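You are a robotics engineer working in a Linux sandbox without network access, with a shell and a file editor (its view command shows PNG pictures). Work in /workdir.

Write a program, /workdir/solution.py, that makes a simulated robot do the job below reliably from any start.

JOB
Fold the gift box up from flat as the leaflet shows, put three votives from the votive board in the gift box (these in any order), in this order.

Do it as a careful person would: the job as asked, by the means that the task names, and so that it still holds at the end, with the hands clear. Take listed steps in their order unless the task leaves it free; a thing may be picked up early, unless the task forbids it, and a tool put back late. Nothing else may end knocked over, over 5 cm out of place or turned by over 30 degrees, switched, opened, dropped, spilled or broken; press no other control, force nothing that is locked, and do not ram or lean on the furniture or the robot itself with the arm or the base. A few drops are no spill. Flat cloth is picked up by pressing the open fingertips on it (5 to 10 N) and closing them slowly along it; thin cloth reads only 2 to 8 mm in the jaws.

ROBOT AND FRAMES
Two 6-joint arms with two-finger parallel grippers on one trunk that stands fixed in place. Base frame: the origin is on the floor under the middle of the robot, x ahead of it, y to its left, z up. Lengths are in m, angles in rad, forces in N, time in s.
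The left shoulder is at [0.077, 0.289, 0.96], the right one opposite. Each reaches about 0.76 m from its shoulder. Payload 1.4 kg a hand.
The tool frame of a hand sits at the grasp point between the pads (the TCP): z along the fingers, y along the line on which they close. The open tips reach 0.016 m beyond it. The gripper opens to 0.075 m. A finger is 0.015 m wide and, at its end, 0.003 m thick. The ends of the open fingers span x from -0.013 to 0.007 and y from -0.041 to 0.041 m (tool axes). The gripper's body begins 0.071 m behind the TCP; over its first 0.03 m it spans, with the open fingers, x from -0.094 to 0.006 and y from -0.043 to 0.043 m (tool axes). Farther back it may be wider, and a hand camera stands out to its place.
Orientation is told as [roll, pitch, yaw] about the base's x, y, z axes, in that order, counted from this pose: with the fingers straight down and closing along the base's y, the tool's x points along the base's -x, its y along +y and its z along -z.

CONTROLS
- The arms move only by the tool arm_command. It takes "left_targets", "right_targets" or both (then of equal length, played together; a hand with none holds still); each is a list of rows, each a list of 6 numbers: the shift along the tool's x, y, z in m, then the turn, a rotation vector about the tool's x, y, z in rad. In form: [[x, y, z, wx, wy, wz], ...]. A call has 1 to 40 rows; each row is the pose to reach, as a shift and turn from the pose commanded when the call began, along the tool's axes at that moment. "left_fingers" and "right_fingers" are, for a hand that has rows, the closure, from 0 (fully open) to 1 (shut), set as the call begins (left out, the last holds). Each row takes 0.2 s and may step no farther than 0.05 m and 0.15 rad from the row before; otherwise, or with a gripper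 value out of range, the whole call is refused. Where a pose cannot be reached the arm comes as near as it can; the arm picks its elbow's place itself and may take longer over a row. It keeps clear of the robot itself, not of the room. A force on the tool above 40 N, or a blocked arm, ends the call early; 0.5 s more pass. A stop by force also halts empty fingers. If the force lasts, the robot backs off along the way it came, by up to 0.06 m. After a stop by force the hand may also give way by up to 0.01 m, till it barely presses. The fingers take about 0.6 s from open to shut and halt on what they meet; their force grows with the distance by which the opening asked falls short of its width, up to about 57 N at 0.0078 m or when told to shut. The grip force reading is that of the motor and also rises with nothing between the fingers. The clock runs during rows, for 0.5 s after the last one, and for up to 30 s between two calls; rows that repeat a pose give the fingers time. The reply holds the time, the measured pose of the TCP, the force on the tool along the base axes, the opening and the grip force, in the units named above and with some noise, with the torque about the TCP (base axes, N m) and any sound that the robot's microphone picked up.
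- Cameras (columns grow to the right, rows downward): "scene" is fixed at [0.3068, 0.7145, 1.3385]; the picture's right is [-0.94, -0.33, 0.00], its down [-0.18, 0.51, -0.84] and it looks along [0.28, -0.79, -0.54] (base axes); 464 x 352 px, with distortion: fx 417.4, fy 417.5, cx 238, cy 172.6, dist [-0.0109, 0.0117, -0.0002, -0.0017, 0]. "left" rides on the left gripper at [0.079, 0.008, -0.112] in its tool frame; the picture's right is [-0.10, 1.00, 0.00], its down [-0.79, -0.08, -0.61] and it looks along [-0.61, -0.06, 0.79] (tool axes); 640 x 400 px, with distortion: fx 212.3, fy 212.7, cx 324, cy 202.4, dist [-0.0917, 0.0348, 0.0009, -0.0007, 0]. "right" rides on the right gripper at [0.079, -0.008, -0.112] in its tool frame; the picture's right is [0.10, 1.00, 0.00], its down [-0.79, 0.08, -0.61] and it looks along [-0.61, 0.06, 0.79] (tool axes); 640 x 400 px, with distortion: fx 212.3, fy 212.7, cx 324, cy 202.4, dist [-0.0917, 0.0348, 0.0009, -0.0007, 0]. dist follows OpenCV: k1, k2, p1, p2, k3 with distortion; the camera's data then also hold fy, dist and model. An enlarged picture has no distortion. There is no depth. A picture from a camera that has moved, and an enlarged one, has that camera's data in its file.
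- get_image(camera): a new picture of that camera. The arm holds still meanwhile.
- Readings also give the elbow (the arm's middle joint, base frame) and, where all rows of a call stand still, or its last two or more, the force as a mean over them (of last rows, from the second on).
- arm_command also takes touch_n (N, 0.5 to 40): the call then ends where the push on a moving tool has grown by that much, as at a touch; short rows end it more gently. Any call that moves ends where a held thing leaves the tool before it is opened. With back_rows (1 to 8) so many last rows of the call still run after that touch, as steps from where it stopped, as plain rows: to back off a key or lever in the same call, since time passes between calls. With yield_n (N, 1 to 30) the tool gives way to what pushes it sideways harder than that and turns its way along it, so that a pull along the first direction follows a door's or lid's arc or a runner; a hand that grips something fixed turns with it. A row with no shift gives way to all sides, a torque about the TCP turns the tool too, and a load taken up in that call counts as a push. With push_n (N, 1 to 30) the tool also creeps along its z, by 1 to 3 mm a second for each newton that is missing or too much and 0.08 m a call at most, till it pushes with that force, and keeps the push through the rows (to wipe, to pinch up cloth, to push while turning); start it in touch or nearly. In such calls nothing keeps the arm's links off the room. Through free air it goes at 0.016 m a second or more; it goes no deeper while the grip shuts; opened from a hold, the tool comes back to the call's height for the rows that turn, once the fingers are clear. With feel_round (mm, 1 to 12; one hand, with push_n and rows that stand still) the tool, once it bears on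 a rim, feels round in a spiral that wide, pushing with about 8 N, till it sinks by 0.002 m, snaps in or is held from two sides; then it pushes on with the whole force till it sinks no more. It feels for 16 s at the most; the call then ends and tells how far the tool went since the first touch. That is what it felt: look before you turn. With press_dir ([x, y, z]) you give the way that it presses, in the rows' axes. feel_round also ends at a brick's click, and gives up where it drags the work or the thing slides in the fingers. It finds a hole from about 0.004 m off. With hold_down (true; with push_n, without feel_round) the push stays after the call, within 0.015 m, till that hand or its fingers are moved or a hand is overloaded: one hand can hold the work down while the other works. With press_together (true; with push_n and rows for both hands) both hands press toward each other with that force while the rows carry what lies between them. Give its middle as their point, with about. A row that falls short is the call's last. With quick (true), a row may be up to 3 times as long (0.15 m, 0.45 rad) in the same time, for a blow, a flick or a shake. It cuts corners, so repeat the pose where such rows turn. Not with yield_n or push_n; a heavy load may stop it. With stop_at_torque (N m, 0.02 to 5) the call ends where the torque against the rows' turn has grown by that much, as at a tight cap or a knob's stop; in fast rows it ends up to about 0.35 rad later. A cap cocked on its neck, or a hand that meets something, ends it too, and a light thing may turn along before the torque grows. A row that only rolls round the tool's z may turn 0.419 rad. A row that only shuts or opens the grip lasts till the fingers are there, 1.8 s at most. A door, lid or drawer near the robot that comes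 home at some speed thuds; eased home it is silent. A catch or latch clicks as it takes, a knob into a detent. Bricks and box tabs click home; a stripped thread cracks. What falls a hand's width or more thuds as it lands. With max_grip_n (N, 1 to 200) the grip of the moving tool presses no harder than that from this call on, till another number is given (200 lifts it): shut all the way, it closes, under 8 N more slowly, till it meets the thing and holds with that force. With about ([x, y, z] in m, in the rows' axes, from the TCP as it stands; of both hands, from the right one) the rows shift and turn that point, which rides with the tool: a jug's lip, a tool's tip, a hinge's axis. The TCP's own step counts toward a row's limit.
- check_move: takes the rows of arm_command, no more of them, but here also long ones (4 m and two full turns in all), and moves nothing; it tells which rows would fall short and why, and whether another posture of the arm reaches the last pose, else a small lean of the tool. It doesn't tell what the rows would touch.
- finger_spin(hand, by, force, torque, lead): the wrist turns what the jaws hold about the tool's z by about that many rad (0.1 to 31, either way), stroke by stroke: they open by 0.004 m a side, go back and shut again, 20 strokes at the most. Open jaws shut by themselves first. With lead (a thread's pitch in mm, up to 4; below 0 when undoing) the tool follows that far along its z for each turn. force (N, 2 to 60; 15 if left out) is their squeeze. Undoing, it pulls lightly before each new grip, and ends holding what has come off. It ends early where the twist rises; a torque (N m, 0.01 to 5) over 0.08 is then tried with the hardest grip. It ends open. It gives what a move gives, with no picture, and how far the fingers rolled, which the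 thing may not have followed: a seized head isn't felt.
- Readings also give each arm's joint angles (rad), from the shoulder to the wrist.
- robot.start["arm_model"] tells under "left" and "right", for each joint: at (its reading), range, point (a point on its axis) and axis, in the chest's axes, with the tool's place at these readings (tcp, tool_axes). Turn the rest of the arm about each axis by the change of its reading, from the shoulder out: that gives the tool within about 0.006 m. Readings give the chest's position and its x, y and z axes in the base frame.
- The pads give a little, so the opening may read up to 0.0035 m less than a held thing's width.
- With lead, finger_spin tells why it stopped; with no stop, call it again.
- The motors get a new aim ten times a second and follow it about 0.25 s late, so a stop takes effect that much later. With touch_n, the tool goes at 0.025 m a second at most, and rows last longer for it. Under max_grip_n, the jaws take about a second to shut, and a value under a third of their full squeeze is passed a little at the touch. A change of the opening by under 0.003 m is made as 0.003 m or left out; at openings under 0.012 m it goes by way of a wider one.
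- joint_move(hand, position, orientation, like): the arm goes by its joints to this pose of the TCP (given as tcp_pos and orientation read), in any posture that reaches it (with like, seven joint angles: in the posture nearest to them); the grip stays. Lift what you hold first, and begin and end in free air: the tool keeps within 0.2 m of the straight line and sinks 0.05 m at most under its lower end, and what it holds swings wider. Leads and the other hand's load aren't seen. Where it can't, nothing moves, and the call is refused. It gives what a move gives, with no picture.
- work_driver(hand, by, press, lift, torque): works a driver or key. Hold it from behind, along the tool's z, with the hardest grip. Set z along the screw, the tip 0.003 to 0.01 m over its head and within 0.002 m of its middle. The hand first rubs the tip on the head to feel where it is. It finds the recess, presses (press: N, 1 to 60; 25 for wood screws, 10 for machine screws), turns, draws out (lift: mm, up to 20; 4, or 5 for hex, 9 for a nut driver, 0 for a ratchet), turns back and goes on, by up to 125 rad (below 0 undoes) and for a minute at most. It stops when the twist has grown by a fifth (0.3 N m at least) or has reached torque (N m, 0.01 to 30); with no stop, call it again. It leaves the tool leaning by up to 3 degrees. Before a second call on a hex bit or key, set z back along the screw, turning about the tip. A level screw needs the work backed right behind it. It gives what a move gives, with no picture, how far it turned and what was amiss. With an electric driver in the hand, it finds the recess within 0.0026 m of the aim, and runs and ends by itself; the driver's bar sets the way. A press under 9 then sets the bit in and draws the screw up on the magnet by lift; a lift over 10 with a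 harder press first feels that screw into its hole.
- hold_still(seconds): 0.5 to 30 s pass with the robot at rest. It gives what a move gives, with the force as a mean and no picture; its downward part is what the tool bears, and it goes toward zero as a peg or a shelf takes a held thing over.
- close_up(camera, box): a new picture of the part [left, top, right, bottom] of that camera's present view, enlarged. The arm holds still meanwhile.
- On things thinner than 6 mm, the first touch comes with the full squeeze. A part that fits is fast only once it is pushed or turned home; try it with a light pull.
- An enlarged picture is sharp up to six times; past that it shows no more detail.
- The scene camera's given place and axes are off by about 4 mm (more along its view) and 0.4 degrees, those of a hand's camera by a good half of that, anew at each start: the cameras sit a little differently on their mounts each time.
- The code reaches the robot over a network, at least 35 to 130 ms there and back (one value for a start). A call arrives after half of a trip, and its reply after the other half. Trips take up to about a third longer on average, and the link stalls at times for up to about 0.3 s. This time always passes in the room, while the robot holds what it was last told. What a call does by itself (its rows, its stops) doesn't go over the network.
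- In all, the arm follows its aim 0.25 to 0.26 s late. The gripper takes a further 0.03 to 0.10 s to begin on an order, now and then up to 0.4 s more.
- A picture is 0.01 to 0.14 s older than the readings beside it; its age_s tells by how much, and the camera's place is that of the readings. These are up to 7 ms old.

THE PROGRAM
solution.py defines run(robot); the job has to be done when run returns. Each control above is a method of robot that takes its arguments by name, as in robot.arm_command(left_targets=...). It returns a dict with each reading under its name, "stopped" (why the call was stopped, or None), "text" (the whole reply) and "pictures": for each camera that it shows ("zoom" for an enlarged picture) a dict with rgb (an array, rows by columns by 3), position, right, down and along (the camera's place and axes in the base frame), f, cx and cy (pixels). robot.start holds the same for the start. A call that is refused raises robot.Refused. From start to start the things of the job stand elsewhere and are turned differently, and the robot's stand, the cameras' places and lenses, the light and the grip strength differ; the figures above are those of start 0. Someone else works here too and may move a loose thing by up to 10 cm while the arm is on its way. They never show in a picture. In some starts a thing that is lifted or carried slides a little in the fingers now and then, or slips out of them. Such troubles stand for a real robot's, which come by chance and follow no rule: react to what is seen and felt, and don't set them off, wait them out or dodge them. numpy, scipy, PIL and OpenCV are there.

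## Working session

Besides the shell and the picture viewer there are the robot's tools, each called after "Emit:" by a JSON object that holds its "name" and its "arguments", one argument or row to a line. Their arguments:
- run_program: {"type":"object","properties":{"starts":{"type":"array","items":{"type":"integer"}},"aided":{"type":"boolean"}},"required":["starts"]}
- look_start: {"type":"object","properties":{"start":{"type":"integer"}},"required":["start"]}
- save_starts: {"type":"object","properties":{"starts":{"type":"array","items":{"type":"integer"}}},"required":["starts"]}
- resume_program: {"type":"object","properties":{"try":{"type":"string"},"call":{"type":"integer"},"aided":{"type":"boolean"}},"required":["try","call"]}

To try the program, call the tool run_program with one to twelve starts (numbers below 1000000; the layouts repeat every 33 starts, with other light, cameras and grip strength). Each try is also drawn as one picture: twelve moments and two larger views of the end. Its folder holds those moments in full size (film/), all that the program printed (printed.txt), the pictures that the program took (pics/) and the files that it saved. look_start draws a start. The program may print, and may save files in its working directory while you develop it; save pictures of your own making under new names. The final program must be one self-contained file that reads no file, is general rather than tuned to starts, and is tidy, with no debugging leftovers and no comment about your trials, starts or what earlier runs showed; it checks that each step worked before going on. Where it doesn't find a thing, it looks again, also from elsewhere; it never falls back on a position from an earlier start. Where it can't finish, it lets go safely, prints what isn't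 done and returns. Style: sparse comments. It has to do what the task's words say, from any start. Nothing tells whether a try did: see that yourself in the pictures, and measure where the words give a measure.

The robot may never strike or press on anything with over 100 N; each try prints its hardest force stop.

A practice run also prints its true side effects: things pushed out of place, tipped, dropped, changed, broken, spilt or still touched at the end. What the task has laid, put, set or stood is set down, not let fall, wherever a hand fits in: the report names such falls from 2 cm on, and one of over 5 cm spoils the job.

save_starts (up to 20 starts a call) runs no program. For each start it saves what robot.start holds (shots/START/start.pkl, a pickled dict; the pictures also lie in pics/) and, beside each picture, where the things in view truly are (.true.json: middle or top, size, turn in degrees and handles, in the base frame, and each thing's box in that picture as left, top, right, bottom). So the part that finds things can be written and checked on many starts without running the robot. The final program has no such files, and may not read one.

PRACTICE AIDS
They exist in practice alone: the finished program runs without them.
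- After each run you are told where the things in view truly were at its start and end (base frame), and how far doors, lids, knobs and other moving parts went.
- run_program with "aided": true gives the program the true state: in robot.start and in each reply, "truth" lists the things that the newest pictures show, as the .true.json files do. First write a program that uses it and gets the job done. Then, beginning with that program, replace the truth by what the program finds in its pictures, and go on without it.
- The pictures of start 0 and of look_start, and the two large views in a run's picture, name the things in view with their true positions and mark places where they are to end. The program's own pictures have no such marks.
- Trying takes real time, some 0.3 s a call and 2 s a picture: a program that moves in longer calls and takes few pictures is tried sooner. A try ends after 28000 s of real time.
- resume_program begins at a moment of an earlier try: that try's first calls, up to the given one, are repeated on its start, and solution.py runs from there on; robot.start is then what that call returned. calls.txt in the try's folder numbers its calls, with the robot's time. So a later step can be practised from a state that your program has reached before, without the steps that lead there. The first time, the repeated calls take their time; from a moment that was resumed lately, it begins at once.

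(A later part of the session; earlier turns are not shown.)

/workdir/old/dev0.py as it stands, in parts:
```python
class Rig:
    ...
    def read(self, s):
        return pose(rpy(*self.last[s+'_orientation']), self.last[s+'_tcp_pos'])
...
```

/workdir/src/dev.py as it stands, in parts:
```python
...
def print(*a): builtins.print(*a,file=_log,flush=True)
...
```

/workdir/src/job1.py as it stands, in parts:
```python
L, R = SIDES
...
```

```bash
cd /workdir && awk '/> held_1/,/> rolled_1/' runs/094_start48/log.txt | cut -c1-230
```

```text
> held_1 #266 clicks 0 bw=85 fw=92 lbe=-22 lfe=-32 rbe=-22 rfe=-32 box 0.421 0.172 -79
   behind: +[-119.5 -101.8 10.4] -[-119.5 -101.8 10.4] al -10.2 w 0.0 N 24 F [-1  0  1] bw=85 fw=93 lfe=-32 rbe=-22 rfe=-32 box 0.421 0.172 -79
   ear0: +[-137.0 -52.9 15.5] -[-137.0 -52.9 15.5] al -17.4 w 0.0 N 24 F [ 0 -3  2] bw=85 fw=93 lbe=-22 lfe=4 rbe=-22 rfe=-32 box 0.421 0.172 -79
   ear45: +[-127.8 -26.7 16.5] -[-127.8 -26.7 16.5] al -13.0 w 0.0 N 24 F [ 0 -3 -1] bw=85 fw=93 lbe=-22 lfe=55 rbe=-22 rfe=-32 box 0.421 0.172 -79
   ear90: +[-105.4 -18.5 14.1] -[-105.4 -18.5 14.1] al -1.6 w 0.0 N 23 F [-2 -3  0] bw=85 fw=92 lbe=-22 lfe=91 rbe=-22 rfe=-32 box 0.421 0.172 -79
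   ear125: +[-103.1 -29.4 7.7] -[-103.1 -29.4 7.7] al 9.2 w 0.0 N 24 F [-9 -2  1] bw=85 fw=92 lbe=-22 lfe=95 rbe=-22 rfe=-32 box 0.421 0.172 -79
   ear149: +[-103.8 -38.4 6.5] -[-103.8 -38.4 6.5] al 14.4 w 0.0 N 23 F [-10   0   1] bw=85 fw=92 lbe=-22 lfe=95 rbe=-22 rfe=-32 box 0.421 0.172 -79
   behind: +[-116.0 94.8 15.6] -[-116.0 94.8 15.6] al 0.6 w 0.0 N 24 F [1 0 1] bw=85 fw=92 lbe=-22 lfe=94 rbe=-22 rfe=-32 box 0.421 0.172 -79
   ear0: +[-137.5 51.8 10.1] -[-137.5 51.8 10.1] al 0.1 w 0.0 N 24 F [-1  2 -1] bw=90 fw=92 lbe=24 lfe=94 rbe=-22 rfe=-32 box 0.421 0.172 -79
   ear45: +[-125.4 25.1 11.2] -[-125.4 25.1 11.2] al 1.1 w 0.0 N 24 F [ 0  3 -1] bw=88 fw=92 lbe=65 lfe=94 rbe=-22 rfe=-32 box 0.421 0.172 -79
   ear90: +[-96.5 17.4 13.8] -[-96.5 17.4 13.8] al 0.7 w 0.0 N 24 F [-1  2 -1] bw=85 fw=92 lbe=103 lfe=94 rbe=-22 rfe=-32 box 0.421 0.172 -79
   ear125: +[-73.2 32.2 18.7] -[-73.2 32.2 18.7] al -11.8 w 0.0 N 24 F [ 0  2 -2] bw=82 fw=92 lbe=139 lfe=94 rbe=-22 rfe=-32 box 0.421 0.172 -79
   ear149: +[-60.5 52.3 24.3] -[-60.5 52.3 24.3] al -18.3 w 0.0 N 23 F [ 0  2 -2] bw=78 fw=92 lbe=166 lfe=94 rbe=-22 rfe=-32 box 0.421 0.172 -79
   squared: +[-71.6 64.2 37.6] -[-71.6 64.2 37.6] al 0.5 w 0.0 N 24 F [0 5 0] bw=92 fw=92 lbe=85 lfe=93 rbe=-22 rfe=-32 box 0.421 0.172 -79
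  look#288 l 51 s0.01 0.426 0.175 0.742 -78.4 w-=95~3 e--=88~3 e-+=-34 w+=91~3 e+-=88~3 e++=-23 | T bw=88 fw=92 lbe=85 lfe=93 rbe=-22 rfe=-32 box 0.421 0.172 -79
  ears -1 [  0. -13. -18.  -6. -26. -23.]
  ears 1 [    0.   -31.  -247. -1029. -1586. -1819.]
> ears_1 #288 clicks 0 bw=88 fw=92 lbe=85 lfe=93 rbe=-22 rfe=-32 box 0.421 0.172 -79
   lifted: +[50.1 -61.5 51.4] -[50.0 -59.1 51.4] al 0.7 w 2.4 N 30 F [-2  3  0] bw=88 fw=82 lbe=85 lfe=55 rbe=-22 rfe=-32 row=2 box 0.415 0.174 -78 t12
   under: +[-201.9 -15.6 5.5] -[-141.2 -15.4 40.7] al -30.1 w 70.1 N 0 F [-1  1 -1] bw=88 fw=82 lbe=85 lfe=55 rbe=-22 rfe=-32 row=2 box 0.414 0.174 -78 t12
   landed: +[54.5 -63.7 14.2] -[54.5 -61.3 14.2] al 1.7 w 2.4 N 30 F [ 3 -2 20] bw=88 fw=92 lbe=85 lfe=55 liw=6 low=2 lwt=7 rbe=-22 rfe=-32 box 0.422 0.170 -78
   raised: +[-100.3 -16.3 90.0] -[-40.3 -16.0 126.1] al -31.0 w 70.1 N 0 F [-1  0 -2] bw=88 fw=92 lbe=85 lfe=55 lwt=28 rbe=-22 rfe=-32 box 0.422 0.170 -78
  look#299 l 168 s0.05 0.425 0.174 0.742 -78.2 w-=95 e--=88~3 e-+=-34 w+=91 e+-=88~3 e++=-23 o-=12~15 | T bw=88 fw=92 lfe=55 lwt=28 rbe=-22 rfe=-32 box 0.422 0.170 -78
   off: +[-256.1 -9.7 85.8] -[-195.2 -10.0 120.5] al -29.7 w 70.1 N 0 F [ 2 -3  0] bw=88 fw=92 lfe=55 lwt=28 rbe=-22 rfe=-32 box 0.422 0.170 -78
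   behind: +[-119.8 -100.5 11.0] -[-119.8 -100.5 11.0] al -10.6 w 0.0 N 33 F [0 1 1] bw=88 fw=92 lbe=85 lfe=55 lwt=28 rbe=-22 rfe=-32 box 0.422 0.170 -78
   ear0: +[-136.9 -45.5 19.2] -[-136.9 -45.5 19.2] al -18.6 w 0.0 N 32 F [ 1 -1  1] bw=88 fw=92 lbe=85 lfe=55 lwt=28 rbe=-22 rfe=-32 box 0.422 0.170 -78
   ear45: +[-124.6 -19.5 20.3] -[-124.6 -19.5 20.3] al -14.4 w 0.0 N 33 F [ 0 -1  1] bw=88 fw=92 lbe=85 lfe=64 lwt=28 rbe=-22 rfe=-32 box 0.422 0.170 -78
   ear90: +[-98.7 -16.6 17.8] -[-98.7 -16.6 17.8] al -2.0 w 0.0 N 33 F [-2 -2  1] bw=88 fw=92 lbe=85 lfe=101 lwt=28 rbe=-22 rfe=-32 box 0.422 0.170 -78
   ear125: +[-74.8 -30.0 17.6] -[-74.8 -30.0 17.6] al 8.6 w 0.0 N 33 F [-1 -1 -1] bw=88 fw=92 lbe=85 lfe=147 lwt=28 rbe=-22 rfe=-32 box 0.422 0.171 -78
   ear149: +[-64.0 -44.5 17.4] -[-64.0 -44.5 17.4] al 14.4 w 0.0 N 33 F [-1  0  1] bw=88 fw=92 lbe=85 lfe=172 lwt=28 rbe=-22 rfe=-32 box 0.422 0.171 -78
   behind: +[-116.5 95.6 16.5] -[-116.5 95.6 16.5] al 0.6 w 0.0 N 33 F [1 0 2] bw=88 fw=92 lbe=85 lfe=101 lwt=28 rbe=-22 rfe=-32 box 0.422 0.171 -78
   ear0: +[-138.2 45.4 10.5] -[-138.2 45.4 10.5] al 0.3 w 0.0 N 33 F [ 1  4 -2] bw=88 fw=92 lbe=85 lfe=100 lwt=28 rbe=-22 rfe=-32 box 0.422 0.171 -78
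   ear45: +[-121.4 19.0 12.0] -[-121.4 19.0 12.0] al 1.2 w 0.0 N 33 F [ 1  3 -1] bw=88 fw=92 lbe=85 lfe=99 lwt=28 rbe=-22 rfe=-32 box 0.422 0.171 -78
   ear90: +[-93.1 16.9 15.2] -[-93.1 16.9 15.2] al 0.3 w 0.0 N 33 F [-1  2 -1] bw=86 fw=92 lbe=107 lfe=89 lwt=28 rbe=-22 rfe=-32 box 0.422 0.171 -78
   ear125: +[-72.8 33.1 20.0] -[-72.8 33.1 20.0] al -12.0 w 0.0 N 33 F [ 0  2 -1] bw=84 fw=92 lbe=140 lfe=89 lwt=28 rbe=-22 rfe=-32 box 0.422 0.171 -78
   ear149: +[-60.6 52.9 22.9] -[-60.6 52.9 22.9] al -18.3 w 0.0 N 33 F [ 0  1 -1] bw=80 fw=92 lbe=167 lfe=89 lwt=28 rbe=-22 rfe=-32 box 0.422 0.171 -78
   squared: +[-72.4 64.8 37.5] -[-72.4 64.8 37.5] al 0.4 w 0.0 N 33 F [ 2  5 -1] bw=92 fw=92 lbe=89 lfe=89 lwt=28 rbe=-22 rfe=-32 box 0.421 0.171 -78
  look#321 l 51 s0.02 0.427 0.174 0.742 -78.2 w-=96~3 e--=88~3 e-+=-34 w+=90~3 e+-=88~3 e++=-23 o-=12 | T bw=88 fw=92 lbe=89 lfe=89 lwt=28 rbe=-22 rfe=-32 box 0.421 0.171 -78
  ears -1 [  0. -13. -21. -21. -21. -21.]
  ears 1 [    0.   -66.  -312. -1076. -1750. -1948.]
> ears_2 #321 clicks 0 bw=88 fw=92 lbe=89 lfe=89 lwt=28 rbe=-22 rfe=-32 box 0.421 0.171 -78
   lifted: +[51.0 -63.4 48.0] -[51.1 -61.0 47.9] al 1.3 w 2.4 N 30 F [-1  2 -1] bw=88 fw=84 lbe=89 lfe=89 lwt=28 rbe=-22 rfe=-32 row=2 box 0.412 0.174 -78 t11
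   under: +[-201.7 -16.2 4.4] -[-141.0 -16.0 39.5] al -30.0 w 70.1 N 0 F [-2  2 -1] bw=88 fw=82 lbe=89 lfe=89 low=-3 lwt=28 rbe=-22 rfe=-32 row=2 box 0.412 0.173 -78 t12
   landed: +[53.8 -65.1 14.0] -[53.8 -62.7 14.0] al 1.9 w 2.4 N 30 F [ 1  0 21] bw=88 fw=92 lbe=89 lfe=89 lwt=28 rbe=-22 rfe=-32 row=1 box 0.421 0.170 -79
   raised: +[-103.8 -16.8 89.3] -[-43.5 -16.7 125.1] al -30.7 w 70.1 N 0 F [-2  0 -1] bw=88 fw=92 lbe=89 lfe=89 liw=7 low=62 lwt=53 rbe=-22 rfe=-32 row=1 box 0.421 0.170 -79
  look#332 l 170 s0.04 0.425 0.174 0.742 -78.8 w-=96 e--=88~3 e-+=-34 w+=90 e+-=88~3 e++=-23 o-=45~15 | T bw=88 fw=92 lfe=89 liw=1 low=27 lwt=29 rbe=-22 rfe=-32 row=1 box 0.421 0.170 -79
   off: +[-254.6 -16.4 85.9] -[-193.7 -15.4 120.7] al -29.8 w 70.1 N 0 F [ 0 -2 -1] bw=88 fw=92 lfe=89 liw=1 low=27 lwt=29 rbe=-22 rfe=-32 row=1 box 0.421 0.170 -79
> flap_1 #332 clicks 0 bw=88 fw=92 lfe=89 liw=1 low=27 lwt=29 rbe=-22 rfe=-32 row=1 box 0.421 0.170 -79
   upright: +[-141.4 -15.8 54.5] -[-103.8 -15.6 77.2] al -31.1 w 43.9 N 0 F [-2  2  0] bw=88 fw=92 lbe=89 lfe=89 liw=4 low=75 lwt=43 rbe=-22 rfe=-32 row=1 box 0.421 0.170 -79
   c2_5: +[-125.9 -16.4 55.0] -[-88.3 -16.3 77.6] al -31.1 w 43.9 N 0 F [-1  3  0] bw=88 fw=92 lbe=89 lfe=89 liw=4 low=86 lwt=43 rbe=-22 rfe=-32 row=1 box 0.421 0.170 -79
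   c2_15: +[-120.6 -16.6 54.2] -[-83.1 -16.4 76.9] al -31.2 w 43.9 N 0 F [-2  2  0] bw=88 fw=92 lbe=89 lfe=90 liw=4 low=89 lwt=43 rbe=-22 rfe=-32 row=1 box 0.421 0.170 -79
   c2_30: +[-116.0 -16.7 49.6] -[-78.4 -16.6 72.3] al -31.1 w 43.9 N 0 F [-2  0  3] bw=88 fw=92 lbe=90 lfe=90 liw=6 low=90 lwt=51 rbe=-22 rfe=-32 row=1 box 0.421 0.170 -79
   c2_45: +[-114.5 -16.3 46.9] -[-76.8 -16.3 69.3] al -30.7 w 43.9 N 0 F [-1  1  3] bw=88 fw=92 lbe=90 lfe=90 liw=6 low=90 lwt=56 rbe=-22 rfe=-32 row=1 box 0.421 0.170 -79
   c2_60: +[-113.2 -16.1 40.8] -[-75.0 -16.3 63.1] al -30.3 w 44.2 N 2 F [-1  1  4] bw=88 fw=92 lbe=90 lfe=90 liw=11 low=90 lwt=66 rbe=-22 rfe=-32 row=1 box 0.421 0.170 -79
   c2_75: +[-112.9 -16.1 35.7] -[-74.5 -16.1 58.0] al -30.2 w 44.4 N 2 F [1 1 6] bw=88 fw=92 lbe=90 lfe=90 liw=22 low=90 lwt=67 rbe=-22 rfe=-32 row=1 box 0.421 0.170 -79
   c2_90: +[-112.9 -16.1 33.0] -[-74.6 -16.2 55.1] al -30.0 w 44.2 N 1 F [-1  0  9] bw=88 fw=92 lbe=90 lfe=90 liw=28 low=90 lwt=68 rbe=-22 rfe=-32 row=1 box 0.421 0.170 -79
   c2_100: +[-114.0 -16.1 27.7] -[-75.6 -16.2 49.5] al -29.6 w 44.2 N 2 F [-1  0  8] bw=88 fw=92 lbe=90 lfe=90 liw=43 low=90 lwt=68 rbe=-22 rfe=-32 row=1 box 0.421 0.170 -79
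   c3_47: +[-107.9 -16.7 29.7] -[-73.6 -16.9 42.1] al -19.9 w 36.5 N 1 F [2 1 3] bw=88 fw=92 lbe=90 lfe=90 liw=58 low=90 lwt=69 rbe=-22 rfe=-32 row=1 box 0.421 0.170 -79
   c3_44: +[-104.6 -17.6 30.9] -[-75.0 -17.6 35.6] al -9.0 w 30.0 N 0 F [ 1 -2  3] bw=88 fw=92 lbe=90 lfe=90 liw=70 low=90 lwt=69 rbe=-22 rfe=-32 row=1 box 0.421 0.170 -79
   c3_36: +[-102.8 -16.6 29.9] -[-77.9 -16.6 32.5] al -6.0 w 25.0 N 2 F [-1 -2  4] bw=88 fw=92 lbe=90 lfe=90 liw=79 low=90 lwt=70 rbe=-22 rfe=-32 row=1 box 0.421 0.170 -79
   c3_27: +[-102.6 -14.5 21.8] -[-77.4 -14.4 23.5] al -3.9 w 25.2 N 2 F [-1 -3  3] bw=88 fw=92 lbe=90 lfe=90 liw=84 low=90 lwt=71 rbe=-22 rfe=-32 row=1 box 0.421 0.170 -79
   c3_18: +[-102.0 -13.5 13.8] -[-79.7 -13.4 13.8] al -0.2 w 22.3 N 2 F [-2 -2  2] bw=88 fw=92 lbe=90 lfe=90 liw=93 low=90 lwt=70 rbe=-22 rfe=-32 row=1 box 0.421 0.170 -79
> rolled_1 #347 clicks 0 bw=88 fw=92 lbe=90 lfe=90 liw=93 low=90 lwt=70 rbe=-22 rfe=-32 row=1 box 0.421 0.170 -79
```

```bash
cd /workdir && for d in runs/094_start50 runs/094_start51 runs/094_start52 runs/094_start53 runs/094_start67; do echo $d; grep -E "^ +(raised|upright|c2_30|c2_60|c2_75|c2_100|c3_18):" $d/log.txt | sed -E 's/\+\[[^]]*\] //; s/al [-0-9.]+ w [0-9.]+ N [0-9]+ //; s/ [lr][bf]e=-?[0-9]+//g; s/box.*//' ; done | cut -c1-150
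```

```text
runs/094_start50
   raised: -[-42.7 -16.7 124.9] F [-2 -1  0] bw=87 fw=90 liw=6 low=84 lwt=7 
   upright: -[-101.1 -16.0 79.7] F [-3 -2  1] bw=86 fw=90 liw=2 low=90 lwt=3 
   c2_30: -[-83.1 -15.8 76.6] F [-3 -2  3] bw=86 fw=90 liw=12 low=90 lwt=31 
   c2_60: -[-75.8 -16.1 65.5] F [-1  0  5] bw=86 fw=90 liw=12 low=90 lwt=58 
   c2_75: -[-77.4 -16.0 57.1] F [0 0 4] bw=86 fw=90 liw=11 low=86 lwt=83 
   c2_100: -[-78.6 -16.0 49.5] F [0 0 9] bw=87 fw=90 liw=21 low=86 lwt=91 
   c3_18: -[-76.1 -15.5 20.9] F [-3  0  6] bw=89 fw=90 liw=60 low=89 lwt=99 
   raised: -[-42.3 -16.3 124.6] F [-1 -1 -1] bw=90 liw=90 low=90 lwt=89 riw=6 row=83 rwt=7 
   upright: -[-101.4 -17.5 78.8] F [-2  1  0] bw=90 liw=90 low=90 lwt=89 riw=3 row=90 rwt=3 
   c2_30: -[-85.5 -18.0 74.5] F [-4 -2  4] bw=90 liw=90 low=90 lwt=89 riw=11 row=90 rwt=32 
   c2_60: -[-78.0 -18.4 62.7] F [-1  0  4] bw=90 liw=90 low=90 lwt=89 riw=11 row=90 rwt=64 
   c2_75: -[-77.3 -18.1 54.8] F [0 0 5] bw=90 liw=90 low=90 lwt=89 riw=10 row=90 rwt=85 
   c2_100: -[-78.9 -18.2 47.3] F [-2  0  8] bw=90 liw=90 low=90 lwt=89 riw=16 row=89 rwt=99 
   c3_18: -[-76.4 -16.4 22.2] F [-1 -3  6] bw=90 liw=90 low=90 lwt=89 riw=59 row=90 rwt=99 
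runs/094_start51
   raised: -[-42.6 -16.2 124.5] F [-2 -4  0] bw=88 fw=91 liw=6 low=84 lwt=6 
   upright: -[-103.6 -17.5 78.9] F [-2 -3  0] bw=88 fw=91 liw=2 low=88 lwt=3 
   c2_30: -[-84.9 -17.5 74.8] F [-3 -2  2] bw=88 fw=91 liw=12 low=90 lwt=28 
   c2_60: -[-76.8 -17.9 62.7] F [0 1 4] bw=88 fw=91 liw=12 low=90 lwt=61 
   c2_75: -[-77.8 -17.6 54.5] F [0 0 4] bw=88 fw=91 liw=11 low=87 lwt=85 
   c2_100: -[-80.3 -17.5 48.2] F [-2 -1  9] bw=88 fw=91 liw=20 low=86 lwt=92 
   c3_18: -[-77.7 -16.6 20.1] F [-3 -2  4] bw=88 fw=91 liw=61 low=89 lwt=98 
   raised: -[-43.3 -16.3 123.4] F [-1 -3  0] bw=91 liw=90 low=90 lwt=89 riw=6 row=85 rwt=6 
   upright: -[-102.2 -17.1 77.3] F [-1 -2  1] bw=91 liw=90 low=90 lwt=89 riw=2 row=90 rwt=3 
   c2_30: -[-87.9 -17.2 74.0] F [-5 -2  3] bw=91 liw=90 low=90 lwt=89 riw=11 row=90 rwt=25 
   c2_60: -[-79.6 -17.2 63.6] F [-1  0  5] bw=91 liw=90 low=90 lwt=89 riw=11 row=90 rwt=56 
   c2_75: -[-77.9 -17.1 55.4] F [0 0 5] bw=91 liw=90 low=90 lwt=89 riw=11 row=90 rwt=78 
   c2_100: -[-78.9 -17.2 46.6] F [-1  0  7] bw=91 liw=90 low=90 lwt=89 riw=13 row=90 rwt=99 
   c3_18: -[-78.2 -16.0 22.3] F [-3 -3  6] bw=91 liw=90 low=90 lwt=89 riw=58 row=90 rwt=100 
runs/094_start52
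   raised: -[-42.8 -15.7 126.3] F [-2 -2  0] bw=90 fw=85 low=1 riw=6 row=82 rwt=7 
   upright: -[-102.1 -14.7 79.2] F [-2 -2  1] bw=90 fw=85 low=1 riw=3 row=90 rwt=3 
   c2_30: -[-83.9 -15.2 74.7] F [-4 -3  3] bw=90 fw=85 low=1 riw=12 row=90 rwt=33 
   c2_60: -[-77.2 -15.1 64.5] F [-2 -1  4] bw=90 fw=85 low=1 riw=12 row=90 rwt=60 
   c2_75: -[-77.6 -15.3 55.8] F [0 0 4] bw=90 fw=85 low=1 riw=11 row=88 rwt=83 
   c2_100: -[-77.1 -15.2 46.0] F [0 0 7] bw=90 fw=86 low=1 riw=19 row=90 rwt=98 
   c3_18: -[-76.5 -14.7 19.1] F [-2 -1  5] bw=90 fw=86 low=1 riw=61 row=89 rwt=98 
   raised: -[-42.5 -14.7 126.7] F [-2 -2  0] fw=91 liw=6 low=85 lwt=7 riw=91 row=90 rwt=88 
   upright: -[-102.5 -13.9 80.5] F [-1 -2  0] fw=91 liw=3 low=89 lwt=3 riw=91 row=90 rwt=88 
   c2_30: -[-81.8 -14.1 75.3] F [-4 -1  2] fw=91 liw=12 low=90 lwt=35 riw=91 row=90 rwt=88 
   c2_60: -[-75.5 -13.7 65.0] F [-1 -1  3] fw=91 liw=12 low=90 lwt=60 riw=91 row=90 rwt=88 
   c2_75: -[-75.9 -13.9 54.3] F [0 0 2] fw=91 liw=11 low=88 lwt=86 riw=91 row=90 rwt=88 
   c2_100: -[-77.2 -14.0 45.0] F [0 1 6] fw=91 liw=19 low=88 lwt=99 riw=91 row=90 rwt=88 
   c3_18: -[-77.7 -14.2 19.7] F [-2 -2  5] fw=91 liw=61 low=89 lwt=99 riw=91 row=90 rwt=88 
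runs/094_start53
   raised: -[-41.6 -15.4 126.0] F [-2 -2  0] bw=92 fw=87 riw=6 row=82 rwt=8 
   upright: -[-102.2 -14.2 79.6] F [-1 -2  0] bw=92 fw=87 riw=2 row=90 rwt=4 
   c2_30: -[-84.4 -13.4 77.0] F [-4 -2  2] bw=92 fw=87 riw=12 row=90 rwt=30 
   c2_60: -[-77.2 -12.7 64.1] F [-1  1  5] bw=92 fw=87 riw=12 row=90 rwt=60 
   c2_75: -[-78.8 -12.7 55.6] F [0 1 5] bw=92 fw=87 riw=12 row=86 rwt=82 
   c2_100: -[-79.3 -12.8 47.0] F [-1  1  6] bw=92 fw=87 riw=36 row=86 rwt=82 
   c3_18: -[-79.7 -14.0 18.4] F [-2 -2  5] bw=91 fw=87 riw=61 row=89 rwt=98 
   raised: -[-41.8 -14.0 126.7] F [-2 -2  1] fw=91 liw=6 low=83 lwt=7 riw=91 row=90 rwt=88 
   upright: -[-102.2 -15.8 77.9] F [-1 -2  1] fw=91 liw=2 low=90 lwt=3 riw=91 row=90 rwt=88 
   c2_30: -[-83.5 -13.8 76.3] F [-4 -2  3] fw=91 liw=12 low=90 lwt=33 riw=91 row=90 rwt=88 
   c2_60: -[-77.1 -13.4 64.4] F [-1 -1  5] fw=91 liw=12 low=90 lwt=60 riw=91 row=90 rwt=88 
   c2_75: -[-77.4 -13.2 56.1] F [0 1 4] fw=91 liw=11 low=88 lwt=80 riw=91 row=90 rwt=88 
   c2_100: -[-79.7 -13.2 46.9] F [0 0 7] fw=91 liw=23 low=86 lwt=93 riw=91 row=90 rwt=88 
   c3_18: -[-79.2 -14.0 18.8] F [-2 -2  5] fw=91 liw=60 low=89 lwt=99 riw=91 row=90 rwt=88 
runs/094_start67
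   raised: -[-43.6 -15.4 126.2] F [-1 -1 -2] bw=91 fw=90 liw=6 low=82 lwt=7 
   upright: -[-103.0 -16.6 77.8] F [-2  1  0] bw=90 fw=90 liw=3 low=88 lwt=3 
   c2_30: -[-84.2 -16.6 73.7] F [-4  0  4] bw=90 fw=90 liw=11 low=90 lwt=29 
   c2_60: -[-77.0 -16.7 62.9] F [-2  1  5] bw=90 fw=90 liw=11 low=90 lwt=59 
   c2_75: -[-76.2 -16.5 55.4] F [0 0 4] bw=90 fw=90 liw=11 low=89 lwt=79 
   c2_100: -[-78.1 -16.5 47.3] F [1 0 6] bw=90 fw=90 liw=14 low=87 lwt=98 
   c3_18: -[-75.5 -14.5 18.5] F [-2 -2  5] bw=90 fw=90 liw=61 low=89 lwt=98 
   raised: -[-44.1 -14.5 126.2] F [-2  0 -1] bw=90 fw=90 liw=91 low=90 lwt=88 riw=6 row=81 rwt=7 
   upright: -[-101.6 -16.8 78.5] F [-2  2 -2] bw=90 liw=91 low=90 lwt=88 riw=3 row=89 rwt=3 
   c2_30: -[-84.2 -16.9 75.7] F [-3  0  5] bw=90 liw=91 low=90 lwt=88 riw=12 row=90 rwt=27 
   c2_60: -[-75.9 -16.7 64.1] F [-1  0  5] bw=90 liw=91 low=90 lwt=88 riw=12 row=90 rwt=58 
   c2_75: -[-76.9 -16.4 55.3] F [0 0 5] bw=90 liw=91 low=90 lwt=88 riw=11 row=87 rwt=82 
   c2_100: -[-79.4 -16.3 49.1] F [-1  0 10] bw=90 liw=91 low=90 lwt=88 riw=17 row=84 rwt=93 
   c3_18: -[-76.1 -13.9 17.2] F [-3 -2  5] bw=90 liw=91 low=90 lwt=88 riw=61 row=89 rwt=98 
```

```bash
cd /workdir && awk '/> rolled_1/,/> trouble_1/' runs/094_start48/log.txt | sed -E 's/ [lr][bf]e=-?[0-9]+//g; s/box.*//' | cut -c1-170 | head -30; grep -h -E "^ +ear(125|149):" runs/09[04]*/log.txt | awk '{print $1,$2,$3,$4}' | grep -E " -[0-9.]+ " | grep ear149 | awk '{print $2,$3,$4}' | tr -d '+[]' | sort -n | awk '$2<0' | head -12
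```

```text
> rolled_1 #347 clicks 0 bw=88 fw=92 liw=93 low=90 lwt=70 row=1 
   squeezed: +[-103.7 -13.2 23.8] -[-95.1 -13.2 23.7] al 0.7 w 8.6 N 36 F [-1  0  0] bw=87 fw=92 liw=110 low=90 lwt=70 row=1 
   eased: +[-105.2 -13.4 24.0] -[-92.5 -13.4 23.9] al 0.4 w 12.7 N 1 F [ 1  0 -1] bw=87 fw=92 liw=107 low=90 lwt=68 row=1 
   light: +[-104.3 -13.4 24.1] -[-95.7 -13.4 24.0] al 0.6 w 8.6 N 30 F [ 1 -1  0] bw=87 fw=92 liw=112 low=90 lwt=68 row=1 
   slid: +[-106.2 -17.0 17.6] -[-97.6 -17.1 17.5] al 0.8 w 8.6 N 29 F [ 1  0 32] bw=87 fw=92 liw=112 low=90 lwt=68 row=1 
   slid: +[-106.2 -17.0 17.5] -[-97.6 -17.1 17.4] al 0.8 w 8.6 N 30 F [ 2  0 32] bw=87 fw=92 liw=112 low=90 lwt=68 row=1 
   slid: +[-106.2 -17.0 17.5] -[-97.6 -17.1 17.4] al 0.8 w 8.6 N 30 F [ 1  0 31] bw=87 fw=92 liw=112 low=90 lwt=68 row=1 
   squeezed: +[-101.2 -15.0 22.9] -[-92.8 -15.0 22.9] al 0.1 w 8.4 N 41 F [-3  2  0] bw=87 fw=92 liw=113 low=90 lwt=66 row=1 
   eased: +[-103.5 -14.5 24.4] -[-94.9 -14.6 24.4] al -0.2 w 8.6 N 37 F [ 1  0 -6] bw=86 fw=92 liw=112 low=90 lwt=68 row=1 
   light: +[-103.4 -14.9 24.8] -[-94.8 -14.9 24.8] al -0.3 w 8.6 N 25 F [0 0 0] bw=86 fw=92 liw=113 low=90 lwt=67 row=1 
   slid: +[-104.4 -17.0 20.8] -[-95.5 -17.1 20.8] al 0.0 w 8.9 N 25 F [-1  1 29] bw=86 fw=92 liw=113 low=90 lwt=67 row=1 
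   slid: +[-105.0 -17.7 18.1] -[-96.1 -17.8 18.0] al 0.1 w 8.9 N 26 F [ 1  1 30] bw=86 fw=92 liw=112 low=90 lwt=68 row=1 
   slid: +[-104.9 -17.2 17.6] -[-96.0 -17.3 17.6] al 0.0 w 8.9 N 26 F [ 0  0 30] bw=86 fw=92 liw=112 low=90 lwt=68 row=1 
   squeezed: +[-101.5 -16.4 21.8] -[-93.1 -16.4 21.8] al -0.2 w 8.4 N 41 F [-1 -1  0] bw=86 fw=92 liw=114 low=90 lwt=66 row=1 
   eased: +[-104.2 -15.7 22.8] -[-91.5 -15.7 22.9] al -0.6 w 12.7 N 1 F [ 1 -1 -3] bw=86 fw=92 liw=110 low=90 lwt=64 row=1 
   light: +[-103.7 -15.6 23.1] -[-94.6 -15.6 23.2] al -0.4 w 9.1 N 8 F [1 0 0] bw=85 fw=92 liw=114 low=90 lwt=65 
   slid: +[-103.8 -14.8 20.4] -[-95.2 -14.8 20.4] al -0.2 w 8.6 N 33 F [ 0  0 13] bw=85 fw=92 liw=114 low=90 lwt=66 
   slid: +[-104.0 -14.8 20.2] -[-95.4 -14.9 20.2] al -0.2 w 8.6 N 33 F [ 0  2 18] bw=85 fw=92 liw=114 low=90 lwt=66 
   slid: +[-103.8 -15.7 19.4] -[-95.2 -15.7 19.4] al -0.1 w 8.6 N 33 F [ 1  2 24] bw=85 fw=92 liw=114 low=90 lwt=66 
   squeezed: +[-102.0 -16.2 23.7] -[-93.6 -16.2 23.6] al 0.6 w 8.4 N 42 F [-1 -1  0] bw=85 fw=92 liw=115 low=90 lwt=65 
   eased: +[-104.9 -15.3 24.9] -[-91.5 -15.3 24.8] al 0.2 w 13.4 N 0 F [ 1  0 -2] bw=85 fw=92 liw=110 low=90 lwt=63 
   light: +[-104.3 -15.4 25.0] -[-95.4 -15.4 24.9] al 0.5 w 8.9 N 17 F [ 1 -1  1] bw=85 fw=92 liw=116 low=90 lwt=64 
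   slid: +[-104.9 -14.4 20.9] -[-95.8 -14.4 20.8] al 0.6 w 9.1 N 19 F [ 2  1 22] bw=85 fw=92 liw=116 low=90 lwt=64 
   slid: +[-105.2 -14.8 14.4] -[-95.8 -14.8 14.3] al 0.6 w 9.4 N 20 F [ 1  1 22] bw=85 fw=92 liw=114 low=90 lwt=65 
   slid: +[-105.2 -14.7 5.7] -[-96.1 -14.7 5.6] al 0.5 w 9.1 N 19 F [ 1 -1 23] bw=85 fw=92 liw=114 low=90 lwt=66 
   squeezed: +[-101.7 -16.8 21.9] -[-93.3 -16.8 21.9] al 0.2 w 8.4 N 41 F [-1  0  0] bw=85 fw=92 liw=116 low=90 lwt=63 
   eased: +[-104.2 -16.2 23.9] -[-92.7 -16.3 24.0] al -0.4 w 11.5 N 1 F [ 1  1 -2] bw=85 fw=92 liw=115 low=90 lwt=61 
   light: +[-103.7 -16.4 24.1] -[-94.6 -16.5 24.2] al -0.2 w 9.1 N 10 F [ 0 -1  0] bw=84 fw=92 liw=117 low=90 lwt=63 
   slid: +[-104.1 -15.7 20.1] -[-94.7 -15.7 20.1] al -0.1 w 9.4 N 11 F [-1  0 14] bw=84 fw=92 liw=116 low=90 lwt=63 
   slid: +[-104.2 -16.3 3.7] -[-94.8 -16.4 3.7] al -0.1 w 9.4 N 5 F [ 1 -1  9] bw=84 fw=92 liw=116 low=90 lwt=64 
-103.8 -38.4 6.5
-102.9 -44.3 8.2
-64.6 -45.1 18.7
-64.6 -46.9 17.8
-64.5 -46.4 17.6
-64.3 -45.2 19.3
-64.0 -43.6 18.2
-64.0 -44.4 18.2
-64.0 -44.5 17.4
-64.0 -46.2 17.7
-63.9 -47.7 17.9
-63.5 -43.6 19.8
```

```bash
cd /workdir && cat > /tmp/st.py <<'E'
import glob,re
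for d in sorted(glob.glob('runs/0[89][0-9]_*')):
    try: L=open(d+'/log.txt').read().split('\n')
    except: continue
    out=[]
    for l in L:
        m=re.match(r'\s+(held|landed|c2_60|c3_18|ear90):',l)
        if m:
            al=re.search(r'al (\S+)',l)[1]
            w=' '.join(re.findall(r'\b([fb]w=\d+)',l))
            t=' '.join(re.findall(r'\b[lr]wt=(\d+)',l))
            F=re.search(r'F (\[.*?\])',l)[1]
            if m[1]=='held': out.append(f'\n   held al{al} {w} {F}')
            elif m[1]=='landed': out.append(f'| landed al{al} {w}')
            elif m[1]=='c3_18': out.append(f'| c3 {w} top {t}')
    if out: print(d[5:],' '.join(out))
E
python3 /tmp/st.py | tail -75
```

```text
   held al1.3 bw=90 fw=89 [ 2 -1 21] | landed al1.2 bw=90 | c3 bw=90 top 89 99
086_start47 
   held al-0.5 bw=86 fw=89 [ 0  0 19] | landed al-0.2 bw=88 fw=89 | c3 bw=88 fw=90 top 99 
   held al0.1 bw=90 fw=91 [ 0  1 22] | landed al-0.1 bw=90 fw=90 | c3 bw=90 top 90 98
086_start61 
   held al0.5 bw=89 fw=85 [ 0  1 21] | landed al0.8 bw=90 fw=86 | c3 bw=90 fw=86 top 100 
   held al0.4 bw=90 fw=90 [ 2  1 21] | landed al0.9 fw=90 | c3 fw=90 top 100 88
089_start66 
   held al0.0 bw=84 fw=90 [ 2 -1 21] | landed al-0.1 bw=88 fw=90 | c3 bw=86 fw=91 top 98 
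   held al1.3 bw=91 fw=90 [ 0 -2 20] | landed al1.2 bw=91 | c3 bw=91 top 89 98
089_start71 
   held al0.4 bw=90 fw=83 [ 2  0 23] | landed al-0.2 bw=89 fw=83 | c3 bw=90 fw=86 top 98 
   held al1.4 bw=90 fw=90 [ 0  2 21] | landed al1.0 fw=90 | c3 fw=90 top 98 89
089_start72 
   held al0.8 bw=85 fw=91 [ 3 -2 18] 
   held al1.1 bw=87 fw=91 [ 4 -1 19] | landed al1.5 bw=87 fw=92 | c3 bw=86 fw=91 top 100 
   held al1.0 bw=91 fw=91 [ 3 -1 22] | landed al0.9 bw=91 fw=91 | c3 bw=91 top 88 100
089_start73 
   held al-0.3 bw=89 fw=90 [-1  2 18] | landed al0.7 bw=90 fw=92 | c3 bw=90 fw=92 top 76 
   held al-0.0 bw=91 fw=91 [-1  2 18] | landed al0.8 bw=91 fw=91 | c3 bw=91 fw=91 top 87 100
089_start88 
   held al-0.3 bw=85 fw=89 [ 0 -3 21] | landed al-0.5 bw=88 fw=89 | c3 bw=88 fw=90 top 99 
   held al0.5 bw=90 fw=90 [ 1 -1 20] | landed al0.4 bw=90 | c3 bw=91 top 90 98
089_start94 
   held al0.2 bw=89 fw=85 [ 3 -3 20] | landed al0.4 bw=90 fw=87 | c3 bw=90 fw=86 top 100 
   held al0.3 bw=90 fw=90 [ 3 -1 21] | landed al0.6 fw=91 | c3 fw=90 top 100 88
090_start104 
   held al0.3 bw=90 fw=85 [ 0  1 19] | landed al0.8 bw=91 | c3 bw=91 fw=86 top 99 
   held al0.2 bw=90 fw=90 [ 1  0 22] | landed al0.6 fw=91 | c3 fw=91 top 99 89
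090_start34 
   held al0.7 bw=94 fw=89 [ 1 -1 23] | landed al0.3 bw=92 fw=89 | c3 bw=91 fw=89 top 99 
   held al0.1 bw=91 fw=89 [ 1 -2 23] | landed al1.0 bw=90 fw=89 | c3 bw=90 top 89 99
090_start35 
   held al1.2 bw=88 fw=91 [ 3 -2 20] | landed al0.6 bw=88 fw=91 | c3 bw=88 fw=91 top 99 
   held al0.8 bw=90 fw=91 [-2  1 19] | landed al0.8 bw=91 fw=91 | c3 bw=91 fw=91 top 89 100
090_start37 
   held al0.2 bw=85 fw=90 [ 3 -1 23] | landed al0.6 bw=86 fw=90 | c3 bw=86 fw=91 top 99 
   held al-0.1 bw=90 fw=91 [ 2 -1 22] | landed al0.8 bw=91 fw=90 | c3 bw=91 top 89 98
090_start43 
   held al0.8 bw=83 fw=89 [ 2 -1 20] | landed al0.4 bw=87 fw=88 | landed al0.6 bw=87 fw=88 | landed al0.6 bw=87 fw=89 | landed al0.9 bw=87 fw=89 | landed al0.4 bw=87 fw=88 
   held al0.7 bw=87 fw=89 [ 1 -1 20] | landed al0.7 bw=87 fw=90 | c3 bw=88 fw=90 top 98 
   held al-0.3 bw=91 fw=89 [ 2  1 17] | landed al0.2 bw=90 | c3 bw=89 top 89 99
090_start44 
   held al0.7 bw=88 fw=91 [ 0  0 19] | landed al0.2 bw=91 fw=90 | c3 bw=88 fw=91 top 99 
   held al0.1 bw=90 fw=90 [ 0  0 21] | landed al0.2 bw=90 | c3 bw=90 top 88 98
090_start46 
   held al0.8 bw=92 fw=92 [-1 -1 17] | landed al0.8 bw=92 fw=92 | c3 bw=92 fw=92 top 77 
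   held al0.7 bw=91 fw=91 [ 2 -2 24] | landed al1.1 bw=92 fw=91 | c3 bw=91 top 88 99 
   held al-1.4 bw=91 fw=91 [-1 -2 18] | c3 bw=91 fw=91 top 87 88
093_start41 
   held al0.2 bw=91 fw=93 [ 0 -2 22] | landed al0.4 bw=92 fw=92 | c3 bw=92 fw=91 top 77
094_start48 
   held al1.8 bw=85 fw=92 [ 2 -1 20] | landed al1.7 bw=88 fw=92 | landed al1.9 bw=88 fw=92 | c3 bw=88 fw=92 top 70 
   held al1.4 bw=84 fw=92 [ 3 -1 20] | c3 bw=86 fw=92 top 48
094_start49 
   held al0.3 bw=88 fw=90 [ 2  0 24] | landed al0.5 bw=90 fw=91 | c3 bw=89 fw=91 top 98 
   held al0.3 bw=90 fw=91 [ 1 -1 21] | landed al0.7 bw=90 | c3 bw=91 top 88 98
094_start50 
   held al0.2 bw=84 fw=90 [ 1 -2 20] | landed al-0.2 bw=87 fw=90 | c3 bw=89 fw=90 top 99 
   held al0.1 bw=90 fw=90 [ 1  1 21] | landed al0.1 bw=90 | c3 bw=90 top 89 99
094_start51 
   held al1.2 bw=88 fw=91 [ 0  1 21] | landed al0.5 bw=88 fw=91 | c3 bw=88 fw=91 top 98 
   held al1.4 bw=91 fw=91 [-1  0 20] | landed al1.5 bw=91 | c3 bw=91 top 89 100
094_start52 
   held al0.3 bw=90 fw=84 [ 0  0 22] | landed al-0.3 bw=90 fw=85 | c3 bw=90 fw=86 top 98 
   held al0.7 bw=90 fw=91 [ 1 -1 22] | landed al1.5 fw=91 | c3 fw=91 top 99 88
094_start53 
   held al1.4 bw=91 fw=83 [-1  1 20] | landed al1.6 bw=92 fw=87 | c3 bw=91 fw=87 top 98 
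   held al0.9 bw=90 fw=90 [ 2 -2 20] | landed al1.3 fw=91 | c3 fw=91 top 99 88
094_start54 
   held al1.4 bw=87 fw=90 [ 3 -2 23] | landed al0.7 bw=88 fw=89 | c3 bw=88 fw=89 top 98 
   held al1.3 bw=90 fw=89 [ 0  1 23] | landed al1.1 bw=90 fw=89 | c3 bw=90 top 90 99
094_start67 
   held al0.3 bw=89 fw=90 [ 1  0 24] | landed al-0.3 bw=91 fw=90 | c3 bw=90 fw=90 top 98 
   held al-0.1 bw=90 fw=90 [-1  0 17] | landed al0.4 bw=90 fw=90 | c3 bw=90 top 88 98
```

```bash
cd /workdir && cat > /tmp/st2.py <<'E'
import glob,re
for d in sorted(glob.glob('runs/0[89][0-9]_*'))[-28:]:
    try: L=open(d+'/log.txt').read().split('\n')
    except: continue
    out=[];prev=''
    for i,l in enumerate(L):
        if re.match(r'\s+squared:',l):
            v=re.search(r'\+\[(.*?)\]',l)[1].split()
            w=lambda l:' '.join(re.findall(r'\b([fb]w=\d+)',l))
            nx=[x for x in L[i:] if x.startswith('> ears')]
            out.append(f'| {w(L[i-1])} -> v{v[1]} z{v[2]} {w(l)} -> {w(nx[0]) if nx else ""}')
    if out: print(d[5:],' '.join(out))
E
python3 /tmp/st2.py | cut -c1-200
```

```text
086_start61 | bw=89 fw=78 -> v63.5 z37.0 bw=91 fw=92 -> bw=89 fw=87 | bw=90 fw=90 -> v64.3 z37.4 bw=90 fw=90 -> bw=90 fw=90
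089_start66 | bw=77 fw=90 -> v66.9 z36.0 bw=92 fw=92 -> bw=88 fw=92 | bw=91 fw=90 -> v61.4 z34.8 bw=92 fw=90 -> bw=92 fw=90
089_start71 | bw=90 fw=74 -> v62.4 z55.9 bw=90 fw=92 -> bw=90 fw=83 | bw=90 fw=90 -> v60.1 z38.0 bw=91 fw=90 -> bw=91 fw=90
089_start72 | bw=78 fw=91 -> v63.7 z37.7 bw=92 fw=92 -> bw=87 fw=91 | bw=91 fw=91 -> v62.6 z38.3 bw=91 fw=91 -> bw=91 fw=91
089_start73 | bw=81 fw=90 -> v57.3 z36.2 bw=92 fw=90 -> bw=90 fw=90 | bw=91 fw=91 -> v60.9 z36.6 bw=91 fw=91 -> bw=91 fw=91
089_start88 | bw=74 fw=90 -> v59.7 z37.3 bw=92 fw=90 -> bw=88 fw=90 | bw=90 fw=89 -> v64.7 z35.1 bw=91 fw=90 -> bw=91 fw=90
089_start94 | bw=90 fw=78 -> v63.4 z39.3 bw=92 fw=92 -> bw=90 fw=87 | bw=90 fw=90 -> v62.3 z36.6 bw=90 fw=91 -> bw=90 fw=91
090_start104 |  -> v63.1 z55.2 bw=90 fw=92 -> bw=90 fw=87 | bw=90 fw=90 -> v65.2 z35.9 bw=90 fw=91 -> bw=90 fw=91
090_start34 | bw=81 fw=89 -> v55.4 z39.0 bw=92 fw=89 -> bw=92 fw=89 | bw=90 fw=89 -> v60.4 z38.1 bw=90 fw=89 -> bw=90 fw=89
090_start35 | bw=77 fw=91 -> v58.3 z39.1 bw=92 fw=92 -> bw=89 fw=91 | bw=90 fw=91 -> v62.1 z38.2 bw=91 fw=91 -> bw=91 fw=91
090_start37 | bw=77 fw=90 -> v61.5 z36.2 bw=92 fw=91 -> bw=86 fw=90 | bw=90 fw=90 -> v63.2 z36.7 bw=90 fw=90 -> bw=90 fw=90
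090_start43 | bw=71 fw=89 -> v57.5 z36.7 bw=89 fw=90 -> bw=88 fw=89 | bw=74 fw=90 -> v56.0 z35.4 bw=90 fw=92 -> bw=88 fw=90 | bw=89 fw=89 -> v63.8 z35.8 bw=90 fw=89 -> bw=90 fw=89
090_start44 | bw=80 fw=91 -> v61.8 z38.0 bw=92 fw=92 -> bw=91 fw=91 | bw=90 fw=90 -> v65.0 z38.8 bw=90 fw=91 -> bw=91 fw=91
090_start46 | bw=81 fw=92 -> v55.0 z39.4 bw=92 fw=92 -> bw=92 fw=92 | bw=91 fw=91 -> v60.6 z36.7 bw=91 fw=91 -> bw=91 fw=91 | fw=90 -> v71.1 z37.7 bw=91 fw=91 -> bw=91 fw=91
093_start41 | bw=91 fw=84 -> v62.4 z38.7 bw=92 fw=92 -> bw=91 fw=92
094_start48 | bw=78 fw=92 -> v64.2 z37.6 bw=92 fw=92 -> bw=88 fw=92 | bw=80 fw=92 -> v64.8 z37.5 bw=92 fw=92 -> bw=88 fw=92
094_start49 | bw=78 fw=90 -> v62.6 z39.3 bw=92 fw=92 -> bw=90 fw=90 | bw=91 fw=90 -> v60.8 z37.3 bw=91 fw=90 -> bw=91 fw=90
094_start50 | bw=76 fw=90 -> v63.0 z39.1 bw=92 fw=92 -> bw=87 fw=91 | bw=90 fw=90 -> v62.7 z38.6 bw=90 fw=91 -> bw=90 fw=91
094_start51 | bw=77 fw=91 -> v61.6 z37.4 bw=92 fw=92 -> bw=89 fw=91 | bw=91 fw=90 -> v60.6 z36.5 bw=91 fw=90 -> bw=91 fw=90
094_start52 | bw=90 fw=72 -> v60.6 z37.7 bw=90 fw=92 -> bw=90 fw=86 | bw=89 fw=91 -> v64.9 z32.5 bw=90 fw=92 -> bw=90 fw=91
094_start53 | bw=91 fw=76 -> v61.9 z38.1 bw=92 fw=92 -> bw=91 fw=87 | bw=90 fw=91 -> v64.0 z37.1 bw=90 fw=91 -> bw=90 fw=91
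094_start54 | bw=73 fw=90 -> v57.1 z37.2 bw=91 fw=90 -> bw=88 fw=90 | bw=90 fw=89 -> v62.1 z34.3 bw=90 fw=89 -> bw=90 fw=89
094_start67 | bw=80 fw=91 -> v59.9 z39.2 bw=92 fw=91 -> bw=91 fw=91 | bw=90 fw=90 -> v62.7 z39.8 bw=90 fw=90 -> bw=90 fw=90
```

```bash
cd /workdir && awk '/> end_2/,/> trouble_1/' runs/094_start49/log.txt | sed -E 's/ [lr][bf]e=-?[0-9]+//g; s/ [lr](iw|ow|wt)=[0-9]+//g; s/ [weoti][-+]+=-?[0-9~]+//g; s/ [fb]w=[0-9]+//g' | cut -c1-190
```

```text
> end_2 #440 clicks 2 box 0.408 0.044 104
  votives [ 693 -261][ 19 -16   2] [ 604 -257][ 17 -14   2] [ 514 -253][ 14 -12   2]
carry -1 [ 0.    -0.058  0.036] [-0.05  0.   -1.  ] 3 3 [ 0.435  0.    -1.606]
   carried: +[0.2 -58.9 35.7] -[0.2 -56.6 35.8] al -0.4 w 2.3 N 21 F [-4  2  2] box 0.422 0.004 89
  look#452 r 96 s0.01 0.437 0.007 0.744 -92.7 | T box 0.422 0.003 89
  look#454 r 208 s0.03 0.436 0.003 0.744 -93.0 | T box 0.422 0.003 89
  look#456 r 179 s0.01 0.437 0.001 0.743 -93.2 | T box 0.422 0.003 89
  look#458 r 185 s0.02 0.436 0.002 0.744 -93.1 | T box 0.422 0.003 89
  look#460 r 98 s0.00 0.435 0.001 0.744 -93.0 | T box 0.422 0.003 89
  look#462 r 245 s0.05 0.435 -0.005 0.743 -92.6 | T box 0.422 0.003 89
  votives [ 685 -259][ 11 -14   1] [ 597 -255][ 10 -12   1]
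> fill_1 #462 clicks 2 box 0.422 0.003 89
  votives [ 678 -262][  4 -17   1] [ 592 -257][  5 -14   1] [ 506 -252][  6 -11   0]
  look#466 r 89 s0.01 0.432 0.002 0.744 -92.6 | T box 0.422 0.003 89
  votives 
stance 22.0 -0.029
  votives [ 686 -261][ 12 -16   1] [ 600 -258][ 13 -15   2] [ 510 -252][ 10 -11   1]
  votives [ 686 -260][ 12 -15   1] [ 597 -256][ 10 -13   2] [ 521 -256][ 21 -15   3]
   round: +[220.1 100.7 22.0] -[287.1 111.4 21.8] al 0.2 w 67.9 N 0 F [-1 -3  0] box 0.422 0.003 89
   gripped: +[230.7 107.2 23.6] -[272.3 113.8 23.2] al 0.6 w 42.1 N 25 F [ 0 -3  1] box 0.422 0.003 89
  look#475 r 52 s0.00 0.432 0.003 0.744 -92.6 | T box 0.422 0.003 89
   moved: +[-64.8 -20.4 95.7] -[-66.4 21.6 95.7] al -0.1 w 42.1 N 25 F [-2  2  0] box 0.422 0.003 89
   moved: +[-62.2 -21.3 30.7] -[-63.7 20.7 30.6] al 0.1 w 42.1 N 25 F [-1  0 -2] box 0.422 0.003 89
   moved: +[-63.7 -20.3 22.8] -[-65.2 21.8 22.9] al -0.3 w 42.1 N 25 F [ 1 -3  1] box 0.422 0.003 89
   put: +[-63.6 -20.6 22.4] -[-65.2 21.4 22.5] al -0.2 w 42.1 N 25 F [ 1 -1  6] box 0.422 0.003 89
  look#489 r 241 s0.05 0.435 -0.004 0.744 -92.8 | T box 0.422 0.003 89
  votives [ 683 -258][  9 -13   2] [ 596 -254][  9 -11   2] [437  43][13 -7  4]
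> fill_2 #489 clicks 2 box 0.422 0.003 89
  votives [ 679 -261][  5 -16   1] [ 593 -257][  6 -14   1]
  look#493 r 109 s0.01 0.433 0.004 0.743 -92.6 | T box 0.422 0.003 89
  votives [437  51][13  1  1]
stance 22.0 -0.029
  votives [ 686 -261][ 12 -16   0] [ 597 -256][ 10 -13   1]
  votives [ 690 -260][ 16 -15  -1] [ 619 -260][ 32 -17  -2]
  look#499 r 240 s0.05 0.434 -0.003 0.743 -92.8 | T box 0.422 0.003 89
  votives [ 683 -257][  9 -12   1] [ 596 -253][  9 -10   1] [437  43][13 -7  4]
> fill_3 #499 clicks 2 box 0.422 0.003 89
  votives [ 679 -261][  5 -16   1] [ 593 -256][  6 -13   1]
  look#503 r 110 s0.01 0.433 0.003 0.743 -92.6 | T box 0.422 0.003 89
  votives [437  50][13  0  2]
stance 22.0 -0.029
  votives [ 685 -261][ 11 -16   0] [ 597 -256][ 10 -13   0]
  votives [ 689 -259][ 15 -14  -1] [ 611 -259][ 24 -16   1]
   round: +[219.6 186.6 14.1] -[286.9 195.5 14.4] al -0.2 w 67.9 N 0 F [ 0 -4  1] box 0.422 0.003 89
   gripped: +[231.7 186.3 14.0] -[275.4 192.1 14.2] al -0.4 w 44.1 N 24 F [ 1 -5  1] box 0.422 0.003 89
  look#514 r 54 s0.00 0.435 0.003 0.743 -92.8 | T box 0.422 0.003 89
   moved: +[5.0 -22.5 95.1] -[8.4 21.5 95.0] al 0.2 w 44.1 N 23 F [ 2 -2 -1] box 0.422 0.003 89
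   moved: +[5.9 -22.5 30.3] -[9.5 21.5 30.1] al 0.3 w 44.1 N 24 F [0 0 0] box 0.422 0.003 89
   moved: +[5.7 -22.5 23.5] -[9.3 21.4 23.4] al 0.2 w 44.1 N 24 F [ 0 -1  0] box 0.422 0.003 89
   put: +[9.1 -26.8 14.0] -[12.7 17.2 13.1] al 1.2 w 44.1 N 24 F [-1  0  1] box 0.422 0.003 89
  look#525 r 244 s0.06 0.433 -0.002 0.743 -92.5 | T box 0.422 0.003 89
  votives [ 683 -255][  9 -10   1] [436  45][12 -5  4] [424 -27][11 -4  3]
> fill_4 #525 clicks 2 box 0.422 0.003 89
  votives [ 679 -263][  5 -18   1]
stance 42.0 -0.028
  votives [ 688 -260][ 14 -15  -3]
  votives [ 686 -255][ 12 -10  -1]
   round: +[207.8 268.1 16.4] -[275.4 274.6 16.0] al 0.3 w 67.9 N 0 F [ 1 -4  1] box 0.422 0.003 89
   gripped: +[219.2 269.1 16.3] -[263.9 273.4 16.0] al 0.3 w 44.9 N 24 F [ 0 -3  2] box 0.422 0.003 89
   moved: +[225.9 87.3 95.6] -[270.3 94.0 95.9] al -0.4 w 44.9 N 24 F [ 0  0 -3] box 0.422 0.003 89
   moved: +[224.2 90.4 35.0] -[268.6 97.2 35.2] al -0.2 w 44.9 N 24 F [-1 -2  0] box 0.422 0.003 89
   moved: +[224.9 91.3 26.6] -[269.2 98.1 26.6] al 0.0 w 44.9 N 24 F [ 0 -1 -1] box 0.422 0.003 89
   put: +[225.3 86.3 17.0] -[269.7 93.2 17.0] al 0.0 w 44.9 N 24 F [ 0 -1  0] box 0.422 0.003 89
  look#553 r 228 s0.06 0.434 -0.002 0.743 -92.5 | T box 0.422 0.003 89
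  votives [436  44][12 -6  4] [424 -27][11 -4  3]
> fill_5 #553 clicks 2 box 0.422 0.003 89
  votives [ 495 -258][  7 -11   0]
Trouble in putting the votives in: a votive is out of reach
Traceback (most recent call last):
  File "solution.py", line 1535, in work
    step()
    ~~~~^^
  File "solution.py", line 1490, in fill
    self.finish_fill()
    ~~~~~~~~~~~~~~~~^^
  File "solution.py", line 1506, in finish_fill
    raise Trouble("a votive is out of reach")
<run_path>.Trouble: a votive is out of reach

> trouble_1 #555 clicks 2 box 0.422 0.003 89
```

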